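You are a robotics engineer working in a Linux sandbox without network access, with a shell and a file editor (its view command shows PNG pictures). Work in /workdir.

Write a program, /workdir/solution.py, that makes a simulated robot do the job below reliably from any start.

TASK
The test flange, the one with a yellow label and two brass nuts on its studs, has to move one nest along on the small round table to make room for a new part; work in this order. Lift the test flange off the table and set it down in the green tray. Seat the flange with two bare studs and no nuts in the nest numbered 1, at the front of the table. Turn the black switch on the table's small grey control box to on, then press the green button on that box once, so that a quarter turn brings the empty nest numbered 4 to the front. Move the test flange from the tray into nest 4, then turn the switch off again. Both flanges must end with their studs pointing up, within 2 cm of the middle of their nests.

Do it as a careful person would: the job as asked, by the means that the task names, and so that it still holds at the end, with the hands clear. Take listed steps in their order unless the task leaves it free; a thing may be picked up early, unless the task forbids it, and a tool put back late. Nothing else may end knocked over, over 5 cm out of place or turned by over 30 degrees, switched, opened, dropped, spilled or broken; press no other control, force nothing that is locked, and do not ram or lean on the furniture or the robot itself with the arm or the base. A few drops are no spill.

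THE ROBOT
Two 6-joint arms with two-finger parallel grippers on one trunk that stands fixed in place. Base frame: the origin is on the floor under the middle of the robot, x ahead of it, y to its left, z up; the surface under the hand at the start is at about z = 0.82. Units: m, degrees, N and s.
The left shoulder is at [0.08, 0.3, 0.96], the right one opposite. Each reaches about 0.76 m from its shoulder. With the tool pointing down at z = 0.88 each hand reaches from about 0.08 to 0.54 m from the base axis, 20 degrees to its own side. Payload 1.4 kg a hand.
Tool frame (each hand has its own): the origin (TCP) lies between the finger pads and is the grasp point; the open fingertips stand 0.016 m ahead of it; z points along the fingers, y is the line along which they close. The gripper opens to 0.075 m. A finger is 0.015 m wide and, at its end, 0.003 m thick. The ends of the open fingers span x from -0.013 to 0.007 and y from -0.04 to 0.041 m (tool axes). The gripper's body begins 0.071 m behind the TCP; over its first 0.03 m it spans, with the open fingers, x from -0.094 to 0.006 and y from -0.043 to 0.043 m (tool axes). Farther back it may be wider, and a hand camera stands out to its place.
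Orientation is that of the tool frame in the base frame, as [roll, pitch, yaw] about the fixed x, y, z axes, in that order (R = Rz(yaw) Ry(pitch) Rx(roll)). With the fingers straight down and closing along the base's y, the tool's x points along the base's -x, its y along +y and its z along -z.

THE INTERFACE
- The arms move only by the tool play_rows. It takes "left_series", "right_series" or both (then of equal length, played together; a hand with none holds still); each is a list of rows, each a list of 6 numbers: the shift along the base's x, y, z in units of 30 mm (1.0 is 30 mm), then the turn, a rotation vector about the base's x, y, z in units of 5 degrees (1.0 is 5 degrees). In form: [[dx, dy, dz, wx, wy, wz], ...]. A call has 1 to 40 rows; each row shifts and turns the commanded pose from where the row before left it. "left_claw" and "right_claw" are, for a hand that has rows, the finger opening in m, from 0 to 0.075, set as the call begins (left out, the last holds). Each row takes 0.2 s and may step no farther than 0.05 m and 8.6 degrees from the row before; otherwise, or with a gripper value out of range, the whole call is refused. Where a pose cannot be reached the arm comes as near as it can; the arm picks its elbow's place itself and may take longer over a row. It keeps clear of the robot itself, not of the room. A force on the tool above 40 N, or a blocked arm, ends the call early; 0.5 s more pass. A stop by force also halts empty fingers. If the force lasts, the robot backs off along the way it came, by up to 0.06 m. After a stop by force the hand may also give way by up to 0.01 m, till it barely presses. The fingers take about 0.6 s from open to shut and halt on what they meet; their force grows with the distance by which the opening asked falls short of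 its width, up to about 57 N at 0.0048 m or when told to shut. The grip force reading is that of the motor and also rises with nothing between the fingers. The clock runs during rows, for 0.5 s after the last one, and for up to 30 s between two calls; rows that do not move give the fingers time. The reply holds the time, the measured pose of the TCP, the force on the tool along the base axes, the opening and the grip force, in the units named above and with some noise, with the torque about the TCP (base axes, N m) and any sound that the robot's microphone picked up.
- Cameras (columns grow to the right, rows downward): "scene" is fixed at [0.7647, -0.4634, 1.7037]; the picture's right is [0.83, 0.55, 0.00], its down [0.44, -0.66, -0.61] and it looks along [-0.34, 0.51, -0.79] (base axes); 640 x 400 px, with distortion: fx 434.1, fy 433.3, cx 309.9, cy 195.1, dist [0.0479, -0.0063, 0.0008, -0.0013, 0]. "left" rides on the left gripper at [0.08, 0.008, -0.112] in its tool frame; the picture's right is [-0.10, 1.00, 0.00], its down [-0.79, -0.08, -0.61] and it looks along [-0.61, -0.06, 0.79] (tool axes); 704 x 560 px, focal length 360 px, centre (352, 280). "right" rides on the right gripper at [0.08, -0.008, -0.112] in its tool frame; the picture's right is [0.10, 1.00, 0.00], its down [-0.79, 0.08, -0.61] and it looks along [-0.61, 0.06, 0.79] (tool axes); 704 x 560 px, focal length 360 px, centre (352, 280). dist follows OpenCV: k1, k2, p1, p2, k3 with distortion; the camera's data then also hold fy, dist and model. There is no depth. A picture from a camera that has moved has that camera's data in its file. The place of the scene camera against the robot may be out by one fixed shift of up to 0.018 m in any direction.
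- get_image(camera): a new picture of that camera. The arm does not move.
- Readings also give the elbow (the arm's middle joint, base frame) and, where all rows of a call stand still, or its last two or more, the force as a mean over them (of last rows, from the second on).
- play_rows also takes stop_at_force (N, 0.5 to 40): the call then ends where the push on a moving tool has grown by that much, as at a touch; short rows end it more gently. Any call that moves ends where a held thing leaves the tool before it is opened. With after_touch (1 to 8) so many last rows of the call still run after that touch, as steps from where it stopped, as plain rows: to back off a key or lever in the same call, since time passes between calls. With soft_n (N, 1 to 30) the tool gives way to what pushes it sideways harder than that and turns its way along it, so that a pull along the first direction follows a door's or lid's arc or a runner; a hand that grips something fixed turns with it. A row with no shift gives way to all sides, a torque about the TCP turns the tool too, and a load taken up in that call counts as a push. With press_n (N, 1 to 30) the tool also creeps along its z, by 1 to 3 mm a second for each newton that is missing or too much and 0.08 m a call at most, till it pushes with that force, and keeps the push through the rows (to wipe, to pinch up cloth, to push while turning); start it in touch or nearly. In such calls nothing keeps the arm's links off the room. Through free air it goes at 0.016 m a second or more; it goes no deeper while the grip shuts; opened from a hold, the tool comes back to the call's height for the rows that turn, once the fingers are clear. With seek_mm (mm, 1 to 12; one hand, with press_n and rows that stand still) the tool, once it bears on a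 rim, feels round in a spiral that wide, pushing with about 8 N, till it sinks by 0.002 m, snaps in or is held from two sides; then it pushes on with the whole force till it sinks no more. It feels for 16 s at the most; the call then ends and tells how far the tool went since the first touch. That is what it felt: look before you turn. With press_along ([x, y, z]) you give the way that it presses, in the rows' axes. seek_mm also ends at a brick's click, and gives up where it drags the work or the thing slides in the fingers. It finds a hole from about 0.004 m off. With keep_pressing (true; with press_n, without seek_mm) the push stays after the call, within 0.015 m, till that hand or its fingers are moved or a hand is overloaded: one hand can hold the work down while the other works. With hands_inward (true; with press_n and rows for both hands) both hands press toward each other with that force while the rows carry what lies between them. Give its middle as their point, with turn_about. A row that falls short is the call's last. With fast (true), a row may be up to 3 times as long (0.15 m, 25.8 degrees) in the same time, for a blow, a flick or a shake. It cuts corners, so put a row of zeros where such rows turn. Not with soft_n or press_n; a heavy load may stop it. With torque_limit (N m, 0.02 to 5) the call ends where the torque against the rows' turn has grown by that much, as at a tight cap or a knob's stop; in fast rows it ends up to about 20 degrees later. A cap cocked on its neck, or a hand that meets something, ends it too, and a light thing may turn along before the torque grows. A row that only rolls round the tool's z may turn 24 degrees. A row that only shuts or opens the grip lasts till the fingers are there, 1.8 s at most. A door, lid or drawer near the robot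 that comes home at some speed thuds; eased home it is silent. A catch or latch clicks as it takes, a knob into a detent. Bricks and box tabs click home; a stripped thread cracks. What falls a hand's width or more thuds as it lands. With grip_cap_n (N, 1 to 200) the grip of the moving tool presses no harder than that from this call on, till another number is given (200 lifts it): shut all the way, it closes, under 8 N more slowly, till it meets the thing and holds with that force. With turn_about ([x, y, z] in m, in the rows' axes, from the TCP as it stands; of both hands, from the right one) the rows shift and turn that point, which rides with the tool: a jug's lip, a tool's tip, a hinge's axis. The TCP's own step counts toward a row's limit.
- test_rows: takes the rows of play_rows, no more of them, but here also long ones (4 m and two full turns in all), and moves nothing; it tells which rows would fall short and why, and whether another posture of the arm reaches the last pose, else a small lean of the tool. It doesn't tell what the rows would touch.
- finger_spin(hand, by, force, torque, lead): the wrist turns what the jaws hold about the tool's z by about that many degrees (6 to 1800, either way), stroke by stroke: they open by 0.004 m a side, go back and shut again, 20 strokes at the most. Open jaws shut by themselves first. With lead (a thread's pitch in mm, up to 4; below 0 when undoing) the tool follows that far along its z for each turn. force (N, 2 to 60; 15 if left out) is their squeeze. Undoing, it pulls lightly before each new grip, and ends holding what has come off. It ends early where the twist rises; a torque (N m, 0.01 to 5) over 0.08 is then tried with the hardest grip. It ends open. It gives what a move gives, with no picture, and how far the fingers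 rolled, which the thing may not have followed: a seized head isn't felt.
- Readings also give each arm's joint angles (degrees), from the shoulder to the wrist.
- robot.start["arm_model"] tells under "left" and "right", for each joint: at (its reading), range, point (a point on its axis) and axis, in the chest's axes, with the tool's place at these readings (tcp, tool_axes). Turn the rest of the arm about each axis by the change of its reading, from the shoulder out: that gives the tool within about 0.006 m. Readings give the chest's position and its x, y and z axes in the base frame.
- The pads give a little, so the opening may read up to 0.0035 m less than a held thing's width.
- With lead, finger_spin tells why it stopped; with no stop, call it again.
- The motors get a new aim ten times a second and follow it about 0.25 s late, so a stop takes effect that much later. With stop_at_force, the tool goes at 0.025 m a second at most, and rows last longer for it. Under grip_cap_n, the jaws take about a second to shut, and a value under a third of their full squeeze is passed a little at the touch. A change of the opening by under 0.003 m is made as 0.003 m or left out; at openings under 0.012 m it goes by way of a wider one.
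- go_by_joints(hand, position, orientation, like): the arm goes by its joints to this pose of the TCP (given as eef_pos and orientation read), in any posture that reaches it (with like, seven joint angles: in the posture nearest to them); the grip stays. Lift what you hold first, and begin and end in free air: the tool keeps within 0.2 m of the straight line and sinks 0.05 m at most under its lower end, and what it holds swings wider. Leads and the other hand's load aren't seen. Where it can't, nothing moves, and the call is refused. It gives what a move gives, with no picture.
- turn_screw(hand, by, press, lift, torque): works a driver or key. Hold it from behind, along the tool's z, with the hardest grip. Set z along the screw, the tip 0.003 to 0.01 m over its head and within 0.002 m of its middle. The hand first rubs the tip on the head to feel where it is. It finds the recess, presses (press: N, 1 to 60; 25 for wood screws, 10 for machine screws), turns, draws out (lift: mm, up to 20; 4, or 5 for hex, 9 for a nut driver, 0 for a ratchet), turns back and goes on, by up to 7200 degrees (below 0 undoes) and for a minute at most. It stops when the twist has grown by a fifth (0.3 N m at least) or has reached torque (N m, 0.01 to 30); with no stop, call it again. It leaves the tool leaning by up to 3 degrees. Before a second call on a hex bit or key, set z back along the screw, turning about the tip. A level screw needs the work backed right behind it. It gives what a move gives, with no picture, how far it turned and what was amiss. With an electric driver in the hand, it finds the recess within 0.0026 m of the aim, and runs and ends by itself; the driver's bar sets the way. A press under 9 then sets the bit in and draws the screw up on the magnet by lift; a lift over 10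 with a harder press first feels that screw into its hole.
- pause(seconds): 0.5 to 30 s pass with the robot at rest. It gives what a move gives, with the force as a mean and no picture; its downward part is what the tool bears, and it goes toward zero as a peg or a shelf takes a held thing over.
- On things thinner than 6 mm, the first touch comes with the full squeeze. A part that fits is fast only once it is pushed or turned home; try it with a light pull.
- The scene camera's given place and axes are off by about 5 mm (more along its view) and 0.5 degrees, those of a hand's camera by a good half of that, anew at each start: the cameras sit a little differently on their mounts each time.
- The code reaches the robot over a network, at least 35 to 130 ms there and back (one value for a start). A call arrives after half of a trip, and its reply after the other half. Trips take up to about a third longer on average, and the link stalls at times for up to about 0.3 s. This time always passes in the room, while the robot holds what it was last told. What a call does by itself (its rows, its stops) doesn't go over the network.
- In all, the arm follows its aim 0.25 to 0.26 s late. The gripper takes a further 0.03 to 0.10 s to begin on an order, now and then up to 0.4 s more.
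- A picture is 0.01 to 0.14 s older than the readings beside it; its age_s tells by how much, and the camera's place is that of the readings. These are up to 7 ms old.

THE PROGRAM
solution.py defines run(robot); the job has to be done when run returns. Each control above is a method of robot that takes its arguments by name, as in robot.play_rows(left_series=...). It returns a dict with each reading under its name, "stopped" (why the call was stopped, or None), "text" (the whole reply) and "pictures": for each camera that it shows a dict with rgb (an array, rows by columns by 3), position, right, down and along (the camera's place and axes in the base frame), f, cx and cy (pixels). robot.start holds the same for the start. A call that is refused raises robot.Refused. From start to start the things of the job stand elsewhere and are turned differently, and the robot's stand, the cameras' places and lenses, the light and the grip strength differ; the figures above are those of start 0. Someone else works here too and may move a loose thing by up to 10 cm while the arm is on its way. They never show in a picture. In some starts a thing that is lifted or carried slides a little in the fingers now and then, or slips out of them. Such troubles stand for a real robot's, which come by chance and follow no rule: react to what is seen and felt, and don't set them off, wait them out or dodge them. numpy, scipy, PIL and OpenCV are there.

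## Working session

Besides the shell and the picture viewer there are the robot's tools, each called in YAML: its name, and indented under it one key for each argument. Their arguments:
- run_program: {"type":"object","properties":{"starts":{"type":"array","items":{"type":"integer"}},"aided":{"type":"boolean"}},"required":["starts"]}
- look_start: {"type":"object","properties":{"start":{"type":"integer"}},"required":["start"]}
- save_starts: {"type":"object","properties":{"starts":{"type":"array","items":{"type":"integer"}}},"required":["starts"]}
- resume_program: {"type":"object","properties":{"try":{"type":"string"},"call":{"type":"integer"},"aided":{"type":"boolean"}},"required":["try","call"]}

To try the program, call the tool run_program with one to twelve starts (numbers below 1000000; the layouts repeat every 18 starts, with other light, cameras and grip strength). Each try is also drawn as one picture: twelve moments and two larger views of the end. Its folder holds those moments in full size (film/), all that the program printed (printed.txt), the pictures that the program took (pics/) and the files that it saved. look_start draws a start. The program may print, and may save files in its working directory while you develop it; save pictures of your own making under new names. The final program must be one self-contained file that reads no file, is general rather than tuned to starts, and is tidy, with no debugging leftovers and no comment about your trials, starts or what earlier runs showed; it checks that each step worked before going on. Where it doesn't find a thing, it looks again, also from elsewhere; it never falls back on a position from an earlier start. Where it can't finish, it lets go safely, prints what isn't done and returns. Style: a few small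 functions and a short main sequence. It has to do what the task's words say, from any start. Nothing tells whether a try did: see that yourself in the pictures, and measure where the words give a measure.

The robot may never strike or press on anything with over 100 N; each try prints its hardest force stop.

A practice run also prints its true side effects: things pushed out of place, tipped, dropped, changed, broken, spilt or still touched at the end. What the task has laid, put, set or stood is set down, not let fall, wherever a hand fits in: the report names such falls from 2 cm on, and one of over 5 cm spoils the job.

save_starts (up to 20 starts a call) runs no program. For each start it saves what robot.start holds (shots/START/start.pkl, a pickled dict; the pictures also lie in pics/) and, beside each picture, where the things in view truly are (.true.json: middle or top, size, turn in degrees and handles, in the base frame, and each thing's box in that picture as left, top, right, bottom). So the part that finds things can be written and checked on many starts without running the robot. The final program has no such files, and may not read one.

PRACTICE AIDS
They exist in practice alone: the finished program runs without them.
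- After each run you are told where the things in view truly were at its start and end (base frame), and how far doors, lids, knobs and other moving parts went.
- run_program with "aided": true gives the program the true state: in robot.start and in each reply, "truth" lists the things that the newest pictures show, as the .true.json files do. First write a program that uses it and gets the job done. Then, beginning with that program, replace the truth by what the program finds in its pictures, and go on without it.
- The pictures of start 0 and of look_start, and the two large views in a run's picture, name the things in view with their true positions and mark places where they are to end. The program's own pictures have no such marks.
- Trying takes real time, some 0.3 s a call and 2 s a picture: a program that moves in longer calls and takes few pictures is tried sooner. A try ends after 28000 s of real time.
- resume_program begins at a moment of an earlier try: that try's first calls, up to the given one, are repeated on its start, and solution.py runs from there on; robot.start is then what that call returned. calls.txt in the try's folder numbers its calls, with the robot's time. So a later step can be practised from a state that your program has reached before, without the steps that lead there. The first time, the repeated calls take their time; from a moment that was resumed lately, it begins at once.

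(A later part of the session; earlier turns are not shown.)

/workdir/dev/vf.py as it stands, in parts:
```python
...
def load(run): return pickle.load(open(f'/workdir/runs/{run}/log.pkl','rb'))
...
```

```bash
cd /workdir; ls runs; cat runs/006_start17/printed.txt | grep -v '^$' | cut -c1-220 | sed -n 60,200p
```

```text
002_start1
003_start1
004_start1
005_start1
006_start0
006_start15
006_start17
006_start2
#40 picture right seat_in_nest<transfer<<module>
     table_model@39 span=15 [816.8  22.6 887.8] yaw -0.3 tilt [ 0.  -0.1] moved=[ 0.  0. -0.] q=[0.57 0.57] shown=0.81
     bias left [-4.6 -0.5 -3.1] [-1.7 -0.5 -1.4]
     bare@39 span=12 [688.4  24.5 891.9] yaw 90.1 tilt [-3.9 -4.4] moved=[  1.   2. -10.] q=[0.41 0.37 0.36] shown=1.00
#41 r t=74 move<seat_in_nest<transfer to=[681 -21 949] h=19 l=59 err=[  0.6  -3.2 -13.5] [-0.2  1.5  0. ] op=8.4   
#42 r t=74 settle<seat_in_nest<transfer to=[681 -21 949] h=19 l=59 err=[-0.  -1.  -7.1] [-0.6  0.7 -0.2] op=8.4   
#43 r t=75 settle<seat_in_nest<transfer to=[681 -21 949] h=19 l=59 err=[ 0.8 -0.3 -0.8] [-0.3  0.1 -0.2] op=8.4   
#44 picture left seat_in_nest<transfer<<module>
#45 r t=77 move<ease_down<seat_in_nest to=[681 -21 940] h=19 l=59 err=[ 0.3 -1.4 -1.5] [-0.3  0.5 -0.2] op=8.4   
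#46 r t=80 move<ease_down<seat_in_nest to=[681 -21 940] h=19 l=59 err=[-0.8 -1.1 -9.4] [0.1 1.  0. ] op=8.4   
#47 r t=82 fingers<let_go<ease_down to=[681 -21 940] h=19 l=59 err=[-0.3 -0.9 -7.5] [-0.   0.8  0.1] op=40.4   
#48 r t=83 move<let_go<ease_down to=[ 674  -25 1010] h=19 l=59 err=[ 1.  -1.9 10.5] [ 0.9 -1.   0.1] op=40.4   
#49 picture left seat_in_nest<transfer<<module>
#50 picture right look_for<transfer<<module>
     table_model@50 span=15 [815.   22.3 896.1] yaw -0.9 tilt [ 0.1 -0.3] moved=[-2. -0.  8.] q=[0.66 0.66] shown=0.79
     bias right [ 7.8 -3.8  5.2] [ 0.8  1.9 -1.9]
     bare@50 span=15 [686.   20.8 887.5] yaw 90.1 tilt [ 0.5 -0.3] moved=[-1. -1. -0.] q=[0.72 0.72 0.72] shown=0.54
#51 l t=88 move<travel<park to=[ 330  330 1020] h=-0 l=25 err=[ 2.7 -2.  -0.1] [-0.3 -0.3 -0.1] op=75.0   
#52 r t=92 move<travel<look_at_box to=[ 582 -228  960] h=8 l=30 err=[ 2.5 -1.  -6.3] [-0.4  0.4 -0.4] op=75.0   
#53 picture right look_at_box<set_switch<<module>
     box_model@53 span=25 [ 628.  -202.5  856.2] yaw 0.3 tilt [0.3 0. ] moved=[-3. -1. -4.] q=[0.87 0.87 0.87] shown=1.00
     switch angle 39.0
#54 r t=95 move<travel<hover_at_box to=[ 626 -204  937] h=39 l=44 err=[-0.1  2.   6.1] [-0.1 -0.2 -0.3] op=30.6   
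#55 picture right hover_at_box<set_switch<<module>
     box_model@55 span=25 [ 633.4 -203.5  856.7] yaw -0.1 tilt [-0.7  1.2] moved=[ 5. -1.  0.] q=[0.9 0.9 0.9] shown=0.72
#56 r t=98 move<set_switch<<module> to=[ 631 -205  883] h=39 l=44 err=[1.8 3.7 7.7] [ 0.4 -0.4  0.3] op=30.6   
#57 r t=98 settle<set_switch<<module> to=[ 631 -205  883] h=39 l=44 err=[ 0.1 -1.  -1. ] [-0.2 -0.1 -0.1] op=30.6   
#58 r t=100 fingers<set_switch<<module> to=[ 631 -205  883] h=39 l=44 err=[-0.8  0.6 -1.2] [0.2 0.1 0.2] op=8.9   
#59 r t=105 move<set_switch<<module> to=[ 631 -201  883] h=-48 l=45 err=[-4.1  5.3 -2.6] [1.9 1.8 1.9] op=9.1   ['heard: click']
#60 r t=107 fingers<set_switch<<module> to=[ 631 -201  883] h=-48 l=45 err=[0.4 1.5 2.5] [0.8 0.2 0.6] op=30.1   
#61 r t=108 move<set_switch<<module> to=[ 615 -204  938] h=-48 l=45 err=[ -1.   -1.3 -10.6] [0.3 1.3 0.2] op=30.1   
#62 r t=111 move<travel<look_at_box to=[ 584 -230  960] h=8 l=30 err=[0.2 1.5 5. ] [ 0.1 -0.6 -0.1] op=74.8   
#63 picture right look_at_box<set_switch<<module>
     box_model@63 span=25 [ 627.9 -203.2  855.4] yaw -0.0 tilt [0.5 0.4] moved=[-6.  0. -1.] q=[0.86 0.86 0.85] shown=1.00
     switch angle -36.0
#64 r t=114 move<travel<hover_at_box to=[ 624 -265  936] h=10 l=31 err=[ 0.3  0.6 -7.7] [-0.4  1.2 -0.3] op=0.0   
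#65 picture right hover_at_box<press_button<index_table
     box_model@65 span=25 [ 629.3 -203.7  855.9] yaw 0.1 tilt [0.1 0.4] moved=[ 1. -0.  0.] q=[0.87 0.87 0.87] shown=1.00
#66 r t=116 move<press_button<index_table to=[ 625 -265  887] h=10 l=32 err=[ 0.1  0.4 -2.9] [-0.3  0.6 -0.1] op=0.0   
#67 r t=117 settle<press_button<index_table to=[ 625 -265  887] h=10 l=32 err=[ 0.5  0.9 -4.2] [-0.1  0.3 -0.1] op=0.0   
#68 r t=118 settle<press_button<index_table to=[ 625 -265  887] h=10 l=32 err=[-1.   0.1  1. ] [ 0.1  0.  -0. ] op=0.0   
#69 r t=119 move<press_button<index_table to=[ 625 -265  882] h=10 l=32 err=[-0.2  0.6  3.7] [ 0.1 -0.1  0.1] op=0.0   
#70 r t=121 move<press_button<index_table to=[ 625 -265  878] h=10 l=32 err=[-2.6  1.  -1.5] [0.  1.  0.1] op=0.0   ['heard: click']
#71 r t=122 move<press_button<index_table to=[ 625 -265  937] h=10 l=32 err=[0.6 0.3 7.2] [ 0.2 -0.8  0.2] op=0.0   
#72 l t=127 move<travel<quarters_turned to=[ 507  136 1020] h=-20 l=30 err=[0.5 1.5 2.2] [-0.4 -0.3  0.5] op=75.0   
#73 picture left quarters_turned<index_table<<module>
     table_model@73 span=15 [817.7  25.7 883.3] yaw -0.5 tilt [ 0.3 -0.7] moved=[ 1.  3. -5.] q=[0.6 0.6 0.6] shown=0.84
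     bias left [-4.4 -4.3 -4.9] [-1.4 -1.1 -1.8]
#74 r t=130 move<travel<park to=[ 330 -330 1020] h=-0 l=25 err=[ 6.2 -1.   2.7] [-0.1 -0.1  0. ] op=74.6   
#75 l t=133 move<travel<pick_up to=[494 233 907] h=-15 l=51 err=[ 1.5 -0.6  3.6] [-0.1 -0.4  0.4] op=40.0   
#76 picture left look_for<pick_up<transfer
     test@76 span=15 [494.3 185.5 824.7] yaw 94.2 tilt [0.4 0.3] moved=[-3. -1.  2.] q=[0.64 0.64 0.63] shown=0.94
#77 l t=135 move<travel<pick_up to=[491 232 894] h=-15 l=52 err=[ 1.1 -0.4  2.7] [ 0.  -0.2  0.4] op=40.0   
#78 l t=136 move<pick_up<transfer to=[491 232 856] h=-15 l=52 err=[ 1.2 -1.2  4.5] [-0.1 -0.3  0.3] op=40.0   
#79 l t=137 settle<pick_up<transfer to=[491 232 854] h=-15 l=52 err=[-0.4 -0.3 -1.3] [-0.1  0.1  0.1] op=40.0   
#80 l t=138 fingers<pick_up<transfer to=[491 232 854] h=-15 l=52 err=[ 0.4 -0.5 -0.5] [-0.1 -0.4 -0.3] op=8.4   
#81 l t=141 move<pick_up<transfer to=[491 232 960] h=-15 l=52 err=[-2.3 -1.  -8.3] [ 0.2  1.3 -0. ] op=8.4   
#82 l t=144 move<travel<seat_in_nest to=[678  73 957] h=-20 l=52 err=[-0.3  1.3  5.6] [-0.1  0.1 -0.1] op=8.4   
#83 r t=148 move<travel<seat_in_nest to=[ 580  -94 1000] h=47 l=38 err=[ 2.4 -0.4 -0.5] [-0.2 -0.1 -0.6] op=74.6   
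#84 picture right seat_in_nest<transfer<<module>
#85 picture left seat_in_nest<transfer<<module>
     table_model@84 span=15 [815.   25.2 885.5] yaw 0.1 tilt [-0.8  0.4] moved=[-2.  3. -2.] q=[0.57 0.57 0.57] shown=0.90
     bias right [ 4.5 -7.3  1.5] [ 0.3  2.1 -1.1]
     test@84 span=12 [675.7  29.3 925.6] yaw 90.0 tilt [ 1.1 -0.5] moved=[-1.  1. -8.] q=[0.57 0.56 0.56] shown=1.00
#86 l t=150 move<seat_in_nest<transfer to=[690  68 939] h=-20 l=54 err=[-1.7  2.  -1.3] [0.1 0.3 0.1] op=8.4   
#87 l t=151 settle<seat_in_nest<transfer to=[690  68 939] h=-20 l=54 err=[0.2 0.  3.8] [0.1 0.  0.1] op=8.4   
#88 picture right seat_in_nest<transfer<<module>
#89 picture left seat_in_nest<transfer<<module>
     table_model@88 span=15 [816.4  22.2 888.3] yaw 0.2 tilt [0. 0.] moved=[-0. -0.  0.] q=[0.57] shown=0.91
     bias right [ 4.2 -5.7  2.4] [ 0.6  2.1 -0.8]
     test@88 span=12 [692.7  26.6 910.9] yaw 89.8 tilt [-0.6 -0.2] moved=[4. 4. 5.] q=[0.57 0.57 0.57] shown=1.00
#90 l t=153 move<seat_in_nest<transfer to=[687  64 928] h=-20 l=53 err=[ 0.3  1.9 -2. ] [ 0.1  0.2 -0.1] op=8.4   
#91 l t=154 settle<seat_in_nest<transfer to=[687  64 928] h=-20 l=53 err=[-0.9  0.6  0.6] [ 0.2  0.4 -0.1] op=8.4   
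#92 picture right seat_in_nest<transfer<<module>
#93 l t=155 move<ease_down<seat_in_nest to=[687  64 919] h=-20 l=53 err=[ 3.3 -0.5  6.9] [-0.4 -1.  -0.1] op=8.4   
#94 l t=159 move<ease_down<seat_in_nest to=[687  64 919] h=-20 l=53 err=[ 6.5 -0.9  6. ] [-0.6 -2.1  0.3] op=8.4   
#95 l t=160 fingers<let_go<ease_down to=[687  64 919] h=-20 l=53 err=[2.2 0.9 1.7] [-0.1 -0.6  0.4] op=40.4   
#96 l t=162 move<let_go<ease_down to=[668  71 989] h=-20 l=53 err=[  0.2   2.4 -13.8] [0.3 0.9 0.2] op=40.4   
#97 picture right seat_in_nest<transfer<<module>
#98 picture left look_for<transfer<<module>
     table_model@98 span=15 [816.1  24.5 890.9] yaw -0.1 tilt [-0.2  0. ] moved=[-1.  2.  3.] q=[0.53 0.5 ] shown=0.96
     bias left [-3.4 -5.7 -2.2] [-1.3 -0.9 -1.8]
     test@98 span=15 [692.1  17.4 894.4] yaw 89.0 tilt [0.6 0.2] moved=[-4. -4.  6.] q=[0.64 0.64 0.64] shown=1.00
#99 r t=166 move<travel<park to=[ 330 -330 1020] h=-0 l=25 err=[ 5.3  1.8 -0. ] [ 0.3 -0.2  0.2] op=74.6   
#100 l t=168 move<travel<pick_up to=[674  71 979] h=-17 l=54 err=[-0.6  1.9  1. ] [-0.  -0.  -0.4] op=40.4   
#101 picture left look_for<pick_up<transfer
     table_model@101 span=15 [816.8  20.6 887.9] yaw -0.3 tilt [ 0.1 -0. ] moved=[ 0. -2. -0.] q=[0.52 0.34] shown=0.93
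     bias left [-2.5 -4.3 -2.8] [-1.3 -1.1 -1.9]
     test@101 span=15 [691.3  17.  894.1] yaw 89.0 tilt [0.7 0.3] moved=[-1. -0. -0.] q=[0.62 0.62 0.62] shown=1.00
#102 l t=170 move<travel<pick_up to=[685  66 963] h=-24 l=55 err=[-2.7 -1.7  9.7] [-0.2 -0.7  0.1] op=40.4   
#103 l t=171 move<pick_up<transfer to=[692  63 925] h=-24 l=55 err=[-0.6 -2.7  9.7] [-0.2 -0.6  0.2] op=40.4   
#104 l t=172 settle<pick_up<transfer to=[692  63 923] h=-24 l=55 err=[ 0.7 -1.  -0. ] [-0.1 -0.1 -0. ] op=40.4   
#105 l t=174 fingers<pick_up<transfer to=[692  63 923] h=-24 l=55 err=[ 1.1 -0.  -0.8] [ 0. -0.  0.] op=8.3   
#106 l t=175 move<pick_up<transfer to=[681  67 968] h=-24 l=55 err=[ -0.2  -0.1 -13.6] [0.3 1.3 0. ] op=8.3   
#107 l t=176 move<travel<seat_in_nest to=[690  69 957] h=-23 l=56 err=[-2.1 -1.3  3.4] [-0.3  0.1 -0.3] op=8.3   
#108 r t=180 move<travel<seat_in_nest to=[ 580  -94 1000] h=47 l=36 err=[ 1.9 -4.5  0.7] [ 0.1  0.2 -0.4] op=74.6   
#109 picture right seat_in_nest<transfer<<module>
#110 picture left seat_in_nest<transfer<<module>
     table_model@109 span=15 [817.4  22.6 887.7] yaw -0.3 tilt [-0.  0.] moved=[ 1.  0. -0.] q=[0.59 0.59] shown=0.87
     bias right [ 4.4 -5.8  1.6] [ 0.5  2.1 -0.8]
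     test@109 span=12 [686.   21.6 930.2] yaw 89.5 tilt [ 0.5 -0.2] moved=[-0.  0. -1.] q=[0.57 0.57 0.57] shown=1.00
#111 l t=182 move<seat_in_nest<transfer to=[690  69 932] h=-23 l=57 err=[-2.7 -1.2 -6.3] [ 0.3  1.1 -0.1] op=8.3   
#112 l t=183 settle<seat_in_nest<transfer to=[690  69 932] h=-23 l=57 err=[ 0.6 -1.  -3.5] [0.1 0.1 0.2] op=8.3   
#113 picture right seat_in_nest<transfer<<module>
#114 picture left seat_in_nest<transfer<<module>
     table_model@113 span=15 [816.5  22.3 888. ] yaw -0.2 tilt [0. 0.] moved=[-0. -0. -0.] q=[0.55 0.55] shown=0.88
     bias right [ 4.4 -5.7  1.9] [ 0.5  2.  -0.8]
     test@113 span=12 [686.7  21.2 895.5] yaw 90.7 tilt [ 1.4 -0.2] moved=[-3. -1. -3.] q=[0.37 0.37 0.37] shown=1.00
#115 l t=185 move<seat_in_nest<transfer to=[690  69 927] h=-23 l=57 err=[-0.2 -1.9 -2.8] [0.  0.2 0.1] op=8.3   
#116 l t=186 settle<seat_in_nest<transfer to=[690  69 927] h=-23 l=57 err=[ 0.2 -1.1 -2.6] [-0.   0.2  0.2] op=8.4   
#117 picture right seat_in_nest<transfer<<module>
#118 l t=187 move<ease_down<seat_in_nest to=[690  69 918] h=-23 l=57 err=[ 2.8 -2.2  6.1] [-0.7 -1.1  0.1] op=8.4   
#119 l t=191 move<ease_down<seat_in_nest to=[690  69 918] h=-23 l=57 err=[ 4.7 -2.5  4.9] [-1.  -1.8  0.3] op=8.4   
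#120 l t=192 fingers<let_go<ease_down to=[690  69 918] h=-23 l=57 err=[ 1.4 -1.6  4.6] [-0.5 -0.5  0.2] op=40.4   
#121 l t=194 move<let_go<ease_down to=[682  72 988] h=-23 l=57 err=[-0.1 -1.5 -7.6] [-0.1  0.7  0.2] op=40.4   
#122 picture right seat_in_nest<transfer<<module>
#123 picture left look_for<transfer<<module>
     table_model@123 span=15 [816.8  24.5 888.1] yaw -0.3 tilt [0.  0.2] moved=[0. 2. 0.] q=[0.5  0.29] shown=0.89
     bias left [-3.  -6.7 -2.1] [-1.5 -1.1 -1.8]
     test@123 span=15 [689.2  18.8 893.8] yaw 86.7 tilt [0.4 0.3] moved=[-5. -1.  6.] q=[0.64 0.64 0.64] shown=1.00
#124 r t=199 move<travel<park to=[ 330 -330 1020] h=-0 l=25 err=[4.  1.7 0.3] [0.3 0.  0.2] op=74.6   
#125 l t=200 move<travel<pick_up to=[673  72 978] h=-24 l=54 err=[-0.8 -0.2 -7.1] [0.  0.9 0.2] op=40.4   
#126 picture left look_for<pick_up<transfer
     table_model@126 span=15 [816.1  23.4 888.2] yaw 0.3 tilt [-0.1  0.1] moved=[-1.  1.  0.] q=[0.52 0.51 0.48] shown=0.93
     bias left [-3.7 -6.1 -1.4] [-1.2 -0.9 -1.5]
     test@126 span=15 [689.5  19.8 894.4] yaw 86.4 tilt [0.7 0.1] moved=[0. 1. 1.] q=[0.62 0.62 0.62] shown=1.00
#127 l t=202 move<travel<pick_up to=[678  71 964] h=-24 l=53 err=[-1.4 -0.2  0.7] [ 0.   0.2 -0. ] op=40.4   
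#128 l t=203 move<pick_up<transfer to=[693  66 926] h=-24 l=53 err=[-3.2  0.2  5.1] [-0.   0.1 -0. ] op=40.4   
#129 l t=204 settle<pick_up<transfer to=[693  66 924] h=-24 l=53 err=[ 2.3 -1.   1.1] [-0.1 -0.2  0.1] op=40.4   
#130 l t=205 settle<pick_up<transfer to=[693  66 924] h=-24 l=53 err=[ 2.1 -0.4 -8.3] [-0.1 -0.2 -0. ] op=40.4   
#131 l t=206 settle<pick_up<transfer to=[693  66 924] h=-24 l=53 err=[-1.8 -0.4  6.4] [0.1 0.4 0. ] op=40.4   
#132 l t=206 settle<pick_up<transfer to=[693  66 924] h=-24 l=53 err=[-1.5  0.1  3. ] [-0.  -0.1  0.1] op=40.4   
#133 l t=207 settle<pick_up<transfer to=[693  66 924] h=-24 l=53 err=[ 0.9 -0.2  7.8] [-0.2 -0.4  0.1] op=40.4   
#134 l t=209 fingers<pick_up<transfer to=[693  66 924] h=-24 l=53 err=[ 0.5 -0.6  2.3] [-0.1 -0.1 -0. ] op=8.5   
#135 l t=210 move<pick_up<transfer to=[678  71 969] h=-24 l=53 err=[ -0.1  -1.1 -13.6] [ 0.2  1.  -0. ] op=8.5   
#136 l t=211 move<travel<seat_in_nest to=[686  70 960] h=-21 l=54 err=[-1.8  2.2 -2.8] [ 0.1  0.5 -0. ] op=8.5   
#137 r t=215 move<travel<seat_in_nest to=[ 580  -94 1000] h=47 l=36 err=[ 3.7 -1.5  6. ] [-0.1 -0.2 -0.5] op=74.6   
#138 picture right seat_in_nest<transfer<<module>
#139 picture left seat_in_nest<transfer<<module>
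     table_model@138 span=15 [825.3  25.2 911.2] yaw -0.5 tilt [-2.1 -0.7] moved=[ 9.  3. 23.] q=[0.55 0.55 0.4 ] shown=0.82
     bias right [16.4 -4.3  9.1] [-0.4  4.  -0.4]
```

```bash
cd /workdir/dev; cat > q1.py <<'E'
import pickle,sys,numpy as np
L,F=pickle.load(open(f'/workdir/runs/{sys.argv[1]}/log.pkl','rb'))
a,b=int(sys.argv[2]),int(sys.argv[3])
for i in range(a,b+1):
    n,kw,r,who=L[i]
    print(i,n,who,r.get('time_s'))
    if n=='play_rows':
        print('   rows',{k:(np.round(v,2).tolist() if k.endswith('series') and len(v)<4 else (len(v) if k.endswith('series') else v)) for k,v in kw.items()})
        print('   ',r['right_eef_pos'],r['right_ft_force'], [l for l in r['text'].split('\n') if 'heard' in l])
    t=r.get('truth')
    if t:
        for x in t:
            if 'now' in x or 'table' in x.get('name',''): print('      ',{k:v for k,v in x.items() if k in('name','now','centre','yaw')})
E
python3 q1.py 006_start17 64 76; cat /workdir/runs/006_start17/calls.txt | sed -n 60,80p | cut -c1-200
```

```text
64 play_rows move<travel<hover_at_box 113.9
   rows {'right_series': 5, 'right_claw': 0.0}
    [0.6275, -0.26, 0.9371] [6.7, 0.2, 1.8] []
       {'name': 'round table nest one', 'yaw': -90.0}
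       {'name': 'round table power switch', 'centre': [0.631, -0.198, 0.872], 'now': 90.0}
       {'name': 'round table index button', 'centre': [0.631, -0.259, 0.865], 'now': -0.0}
       {'name': 'round table nest four', 'yaw': 180.0}
       {'name': 'scale power button', 'centre': [0.836, -0.372, 0.861], 'now': -0.0}
       {'name': 'scale tare button', 'centre': [0.836, -0.418, 0.861], 'now': -0.0}
65 get_image hover_at_box<press_button<index_table None
       {'name': 'round table nest one', 'yaw': -90.0}
       {'name': 'round table power switch', 'centre': [0.631, -0.198, 0.872], 'now': 90.0}
       {'name': 'round table index button', 'centre': [0.631, -0.259, 0.865], 'now': -0.0}
       {'name': 'round table nest four', 'yaw': 180.0}
       {'name': 'scale power button', 'centre': [0.836, -0.372, 0.861], 'now': -0.0}
       {'name': 'scale tare button', 'centre': [0.836, -0.418, 0.861], 'now': -0.0}
66 play_rows move<press_button<index_table 116.1
   rows {'right_series': 5}
    [0.6285, -0.2606, 0.8924] [10.4, 0.4, 0.9] []
       {'name': 'round table nest one', 'yaw': -87.0}
       {'name': 'round table power switch', 'centre': [0.631, -0.198, 0.872], 'now': 90.0}
       {'name': 'round table index button', 'centre': [0.631, -0.259, 0.865], 'now': -0.0}
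       {'name': 'round table nest four', 'yaw': -177.0}
       {'name': 'scale power button', 'centre': [0.836, -0.372, 0.861], 'now': -0.0}
       {'name': 'scale tare button', 'centre': [0.836, -0.418, 0.861], 'now': -0.0}
67 play_rows settle<press_button<index_table 116.8
   rows {'right_series': [[-0.01, -0.02, 0.1, 0.07, -0.11, 0.01]]}
    [0.6289, -0.2602, 0.8911] [6.8, 0.4, 0.5] []
       {'name': 'round table nest one', 'yaw': -2.0}
       {'name': 'round table power switch', 'centre': [0.631, -0.198, 0.872], 'now': 90.0}
       {'name': 'round table index button', 'centre': [0.631, -0.259, 0.865], 'now': -0.0}
       {'name': 'round table nest four', 'yaw': -92.0}
       {'name': 'scale power button', 'centre': [0.836, -0.372, 0.861], 'now': -0.0}
       {'name': 'scale tare button', 'centre': [0.836, -0.418, 0.861], 'now': -0.0}
68 play_rows settle<press_button<index_table 117.6
   rows {'right_series': [[-0.02, -0.03, 0.26, 0.03, -0.06, 0.01]]}
    [0.6273, -0.261, 0.8964] [5.4, 1.1, -0.7] []
       {'name': 'round table nest one', 'yaw': 0.0}
       {'name': 'round table power switch', 'centre': [0.631, -0.198, 0.872], 'now': 90.0}
       {'name': 'round table index button', 'centre': [0.631, -0.259, 0.865], 'now': -0.0}
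       {'name': 'round table nest four', 'yaw': -90.0}
       {'name': 'scale power button', 'centre': [0.836, -0.372, 0.861], 'now': -0.0}
       {'name': 'scale tare button', 'centre': [0.836, -0.418, 0.861], 'now': -0.0}
69 play_rows move<press_button<index_table 119.0
   rows {'right_series': 4}
    [0.6281, -0.2605, 0.8941] [-5.2, 0.5, 0.0] []
       {'name': 'round table nest one', 'yaw': 0.0}
       {'name': 'round table power switch', 'centre': [0.631, -0.198, 0.872], 'now': 90.0}
       {'name': 'round table index button', 'centre': [0.631, -0.259, 0.865], 'now': -0.0}
       {'name': 'round table nest four', 'yaw': -90.0}
       {'name': 'scale power button', 'centre': [0.836, -0.372, 0.861], 'now': -0.0}
       {'name': 'scale tare button', 'centre': [0.836, -0.418, 0.861], 'now': -0.0}
70 play_rows move<press_button<index_table 120.6
   rows {'right_series': 5}
    [0.6259, -0.2601, 0.8848] [3.7, -0.4, 5.8] ['heard: click']
       {'name': 'round table nest one', 'yaw': 61.0}
       {'name': 'round table power switch', 'centre': [0.631, -0.198, 0.872], 'now': 90.0}
       {'name': 'round table index button', 'centre': [0.631, -0.259, 0.861], 'now': 0.004}
       {'name': 'round table nest four', 'yaw': -29.0}
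       {'name': 'scale power button', 'centre': [0.836, -0.372, 0.861], 'now': -0.0}
       {'name': 'scale tare button', 'centre': [0.836, -0.418, 0.861], 'now': -0.0}
71 play_rows move<press_button<index_table 122.2
   rows {'right_series': 5}
    [0.6288, -0.2608, 0.9526] [-10.7, -1.1, -3.2] []
       {'name': 'round table nest one', 'yaw': 90.0}
       {'name': 'round table power switch', 'centre': [0.631, -0.198, 0.872], 'now': 90.0}
       {'name': 'round table index button', 'centre': [0.631, -0.259, 0.865], 'now': -0.0}
       {'name': 'round table nest four', 'yaw': 0.0}
       {'name': 'scale power button', 'centre': [0.836, -0.372, 0.861], 'now': -0.0}
       {'name': 'scale tare button', 'centre': [0.836, -0.418, 0.861], 'now': -0.0}
72 play_rows move<travel<quarters_turned 126.6
   rows {'left_series': 19, 'left_claw': 0.075}
    [0.6289, -0.261, 0.9527] [-8.6, -0.8, -2.8] []
       {'name': 'round table nest one', 'yaw': 90.0}
       {'name': 'round table power switch', 'centre': [0.631, -0.198, 0.872], 'now': 90.0}
       {'name': 'round table index button', 'centre': [0.631, -0.259, 0.865], 'now': -0.0}
       {'name': 'round table nest four', 'yaw': 0.0}
       {'name': 'scale power button', 'centre': [0.836, -0.372, 0.861], 'now': -0.0}
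73 get_image quarters_turned<index_table<<module> None
       {'name': 'round table nest one', 'yaw': 90.0}
       {'name': 'round table power switch', 'centre': [0.631, -0.198, 0.872], 'now': 90.0}
       {'name': 'round table index button', 'centre': [0.631, -0.259, 0.865], 'now': -0.0}
       {'name': 'round table nest four', 'yaw': 0.0}
       {'name': 'scale power button', 'centre': [0.836, -0.372, 0.861], 'now': -0.0}
74 play_rows move<travel<park 130.2
   rows {'right_series': 13, 'right_claw': 0.075}
    [0.3409, -0.3273, 1.031] [2.2, 1.0, 2.5] []
       {'name': 'round table nest one', 'yaw': 90.0}
       {'name': 'round table power switch', 'centre': [0.631, -0.198, 0.872], 'now': 90.0}
       {'name': 'round table index button', 'centre': [0.631, -0.259, 0.865], 'now': -0.0}
       {'name': 'round table nest four', 'yaw': 0.0}
       {'name': 'small round table', 'centre': [0.815, 0.025, 0.882], 'now': 179.7}
75 play_rows move<travel<pick_up 132.7
   rows {'left_series': 8, 'left_claw': 0.04}
    [0.3406, -0.3275, 1.0309] [3.2, 0.1, 1.5] []
       {'name': 'round table nest one', 'yaw': 90.0}
       {'name': 'round table power switch', 'centre': [0.631, -0.198, 0.872], 'now': 90.0}
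       {'name': 'round table index button', 'centre': [0.631, -0.259, 0.865], 'now': -0.0}
       {'name': 'round table nest four', 'yaw': 0.0}
       {'name': 'small round table', 'centre': [0.815, 0.025, 0.882], 'now': 179.7}
76 get_image look_for<pick_up<transfer None
       {'name': 'round table nest one', 'yaw': 90.0}
       {'name': 'round table power switch', 'centre': [0.631, -0.198, 0.872], 'now': 90.0}
       {'name': 'round table index button', 'centre': [0.631, -0.259, 0.865], 'now': -0.0}
       {'name': 'round table nest four', 'yaw': 0.0}
       {'name': 'small round table', 'centre': [0.815, 0.025, 0.882], 'now': 179.7}
60 106.7 s play_rows
61 108.1 s play_rows
62 111.3 s play_rows
63 111.3 s get_image
64 113.9 s play_rows
65 114.0 s get_image
66 116.1 s play_rows
67 116.8 s play_rows
68 117.6 s play_rows
69 119.0 s play_rows
70 120.6 s play_rows
71 122.2 s play_rows
72 126.6 s play_rows
73 126.7 s get_image
74 130.2 s play_rows
75 132.7 s play_rows
76 132.8 s get_image
77 134.7 s play_rows
78 135.9 s play_rows
79 136.7 s play_rows
80 138.3 s play_rows
```

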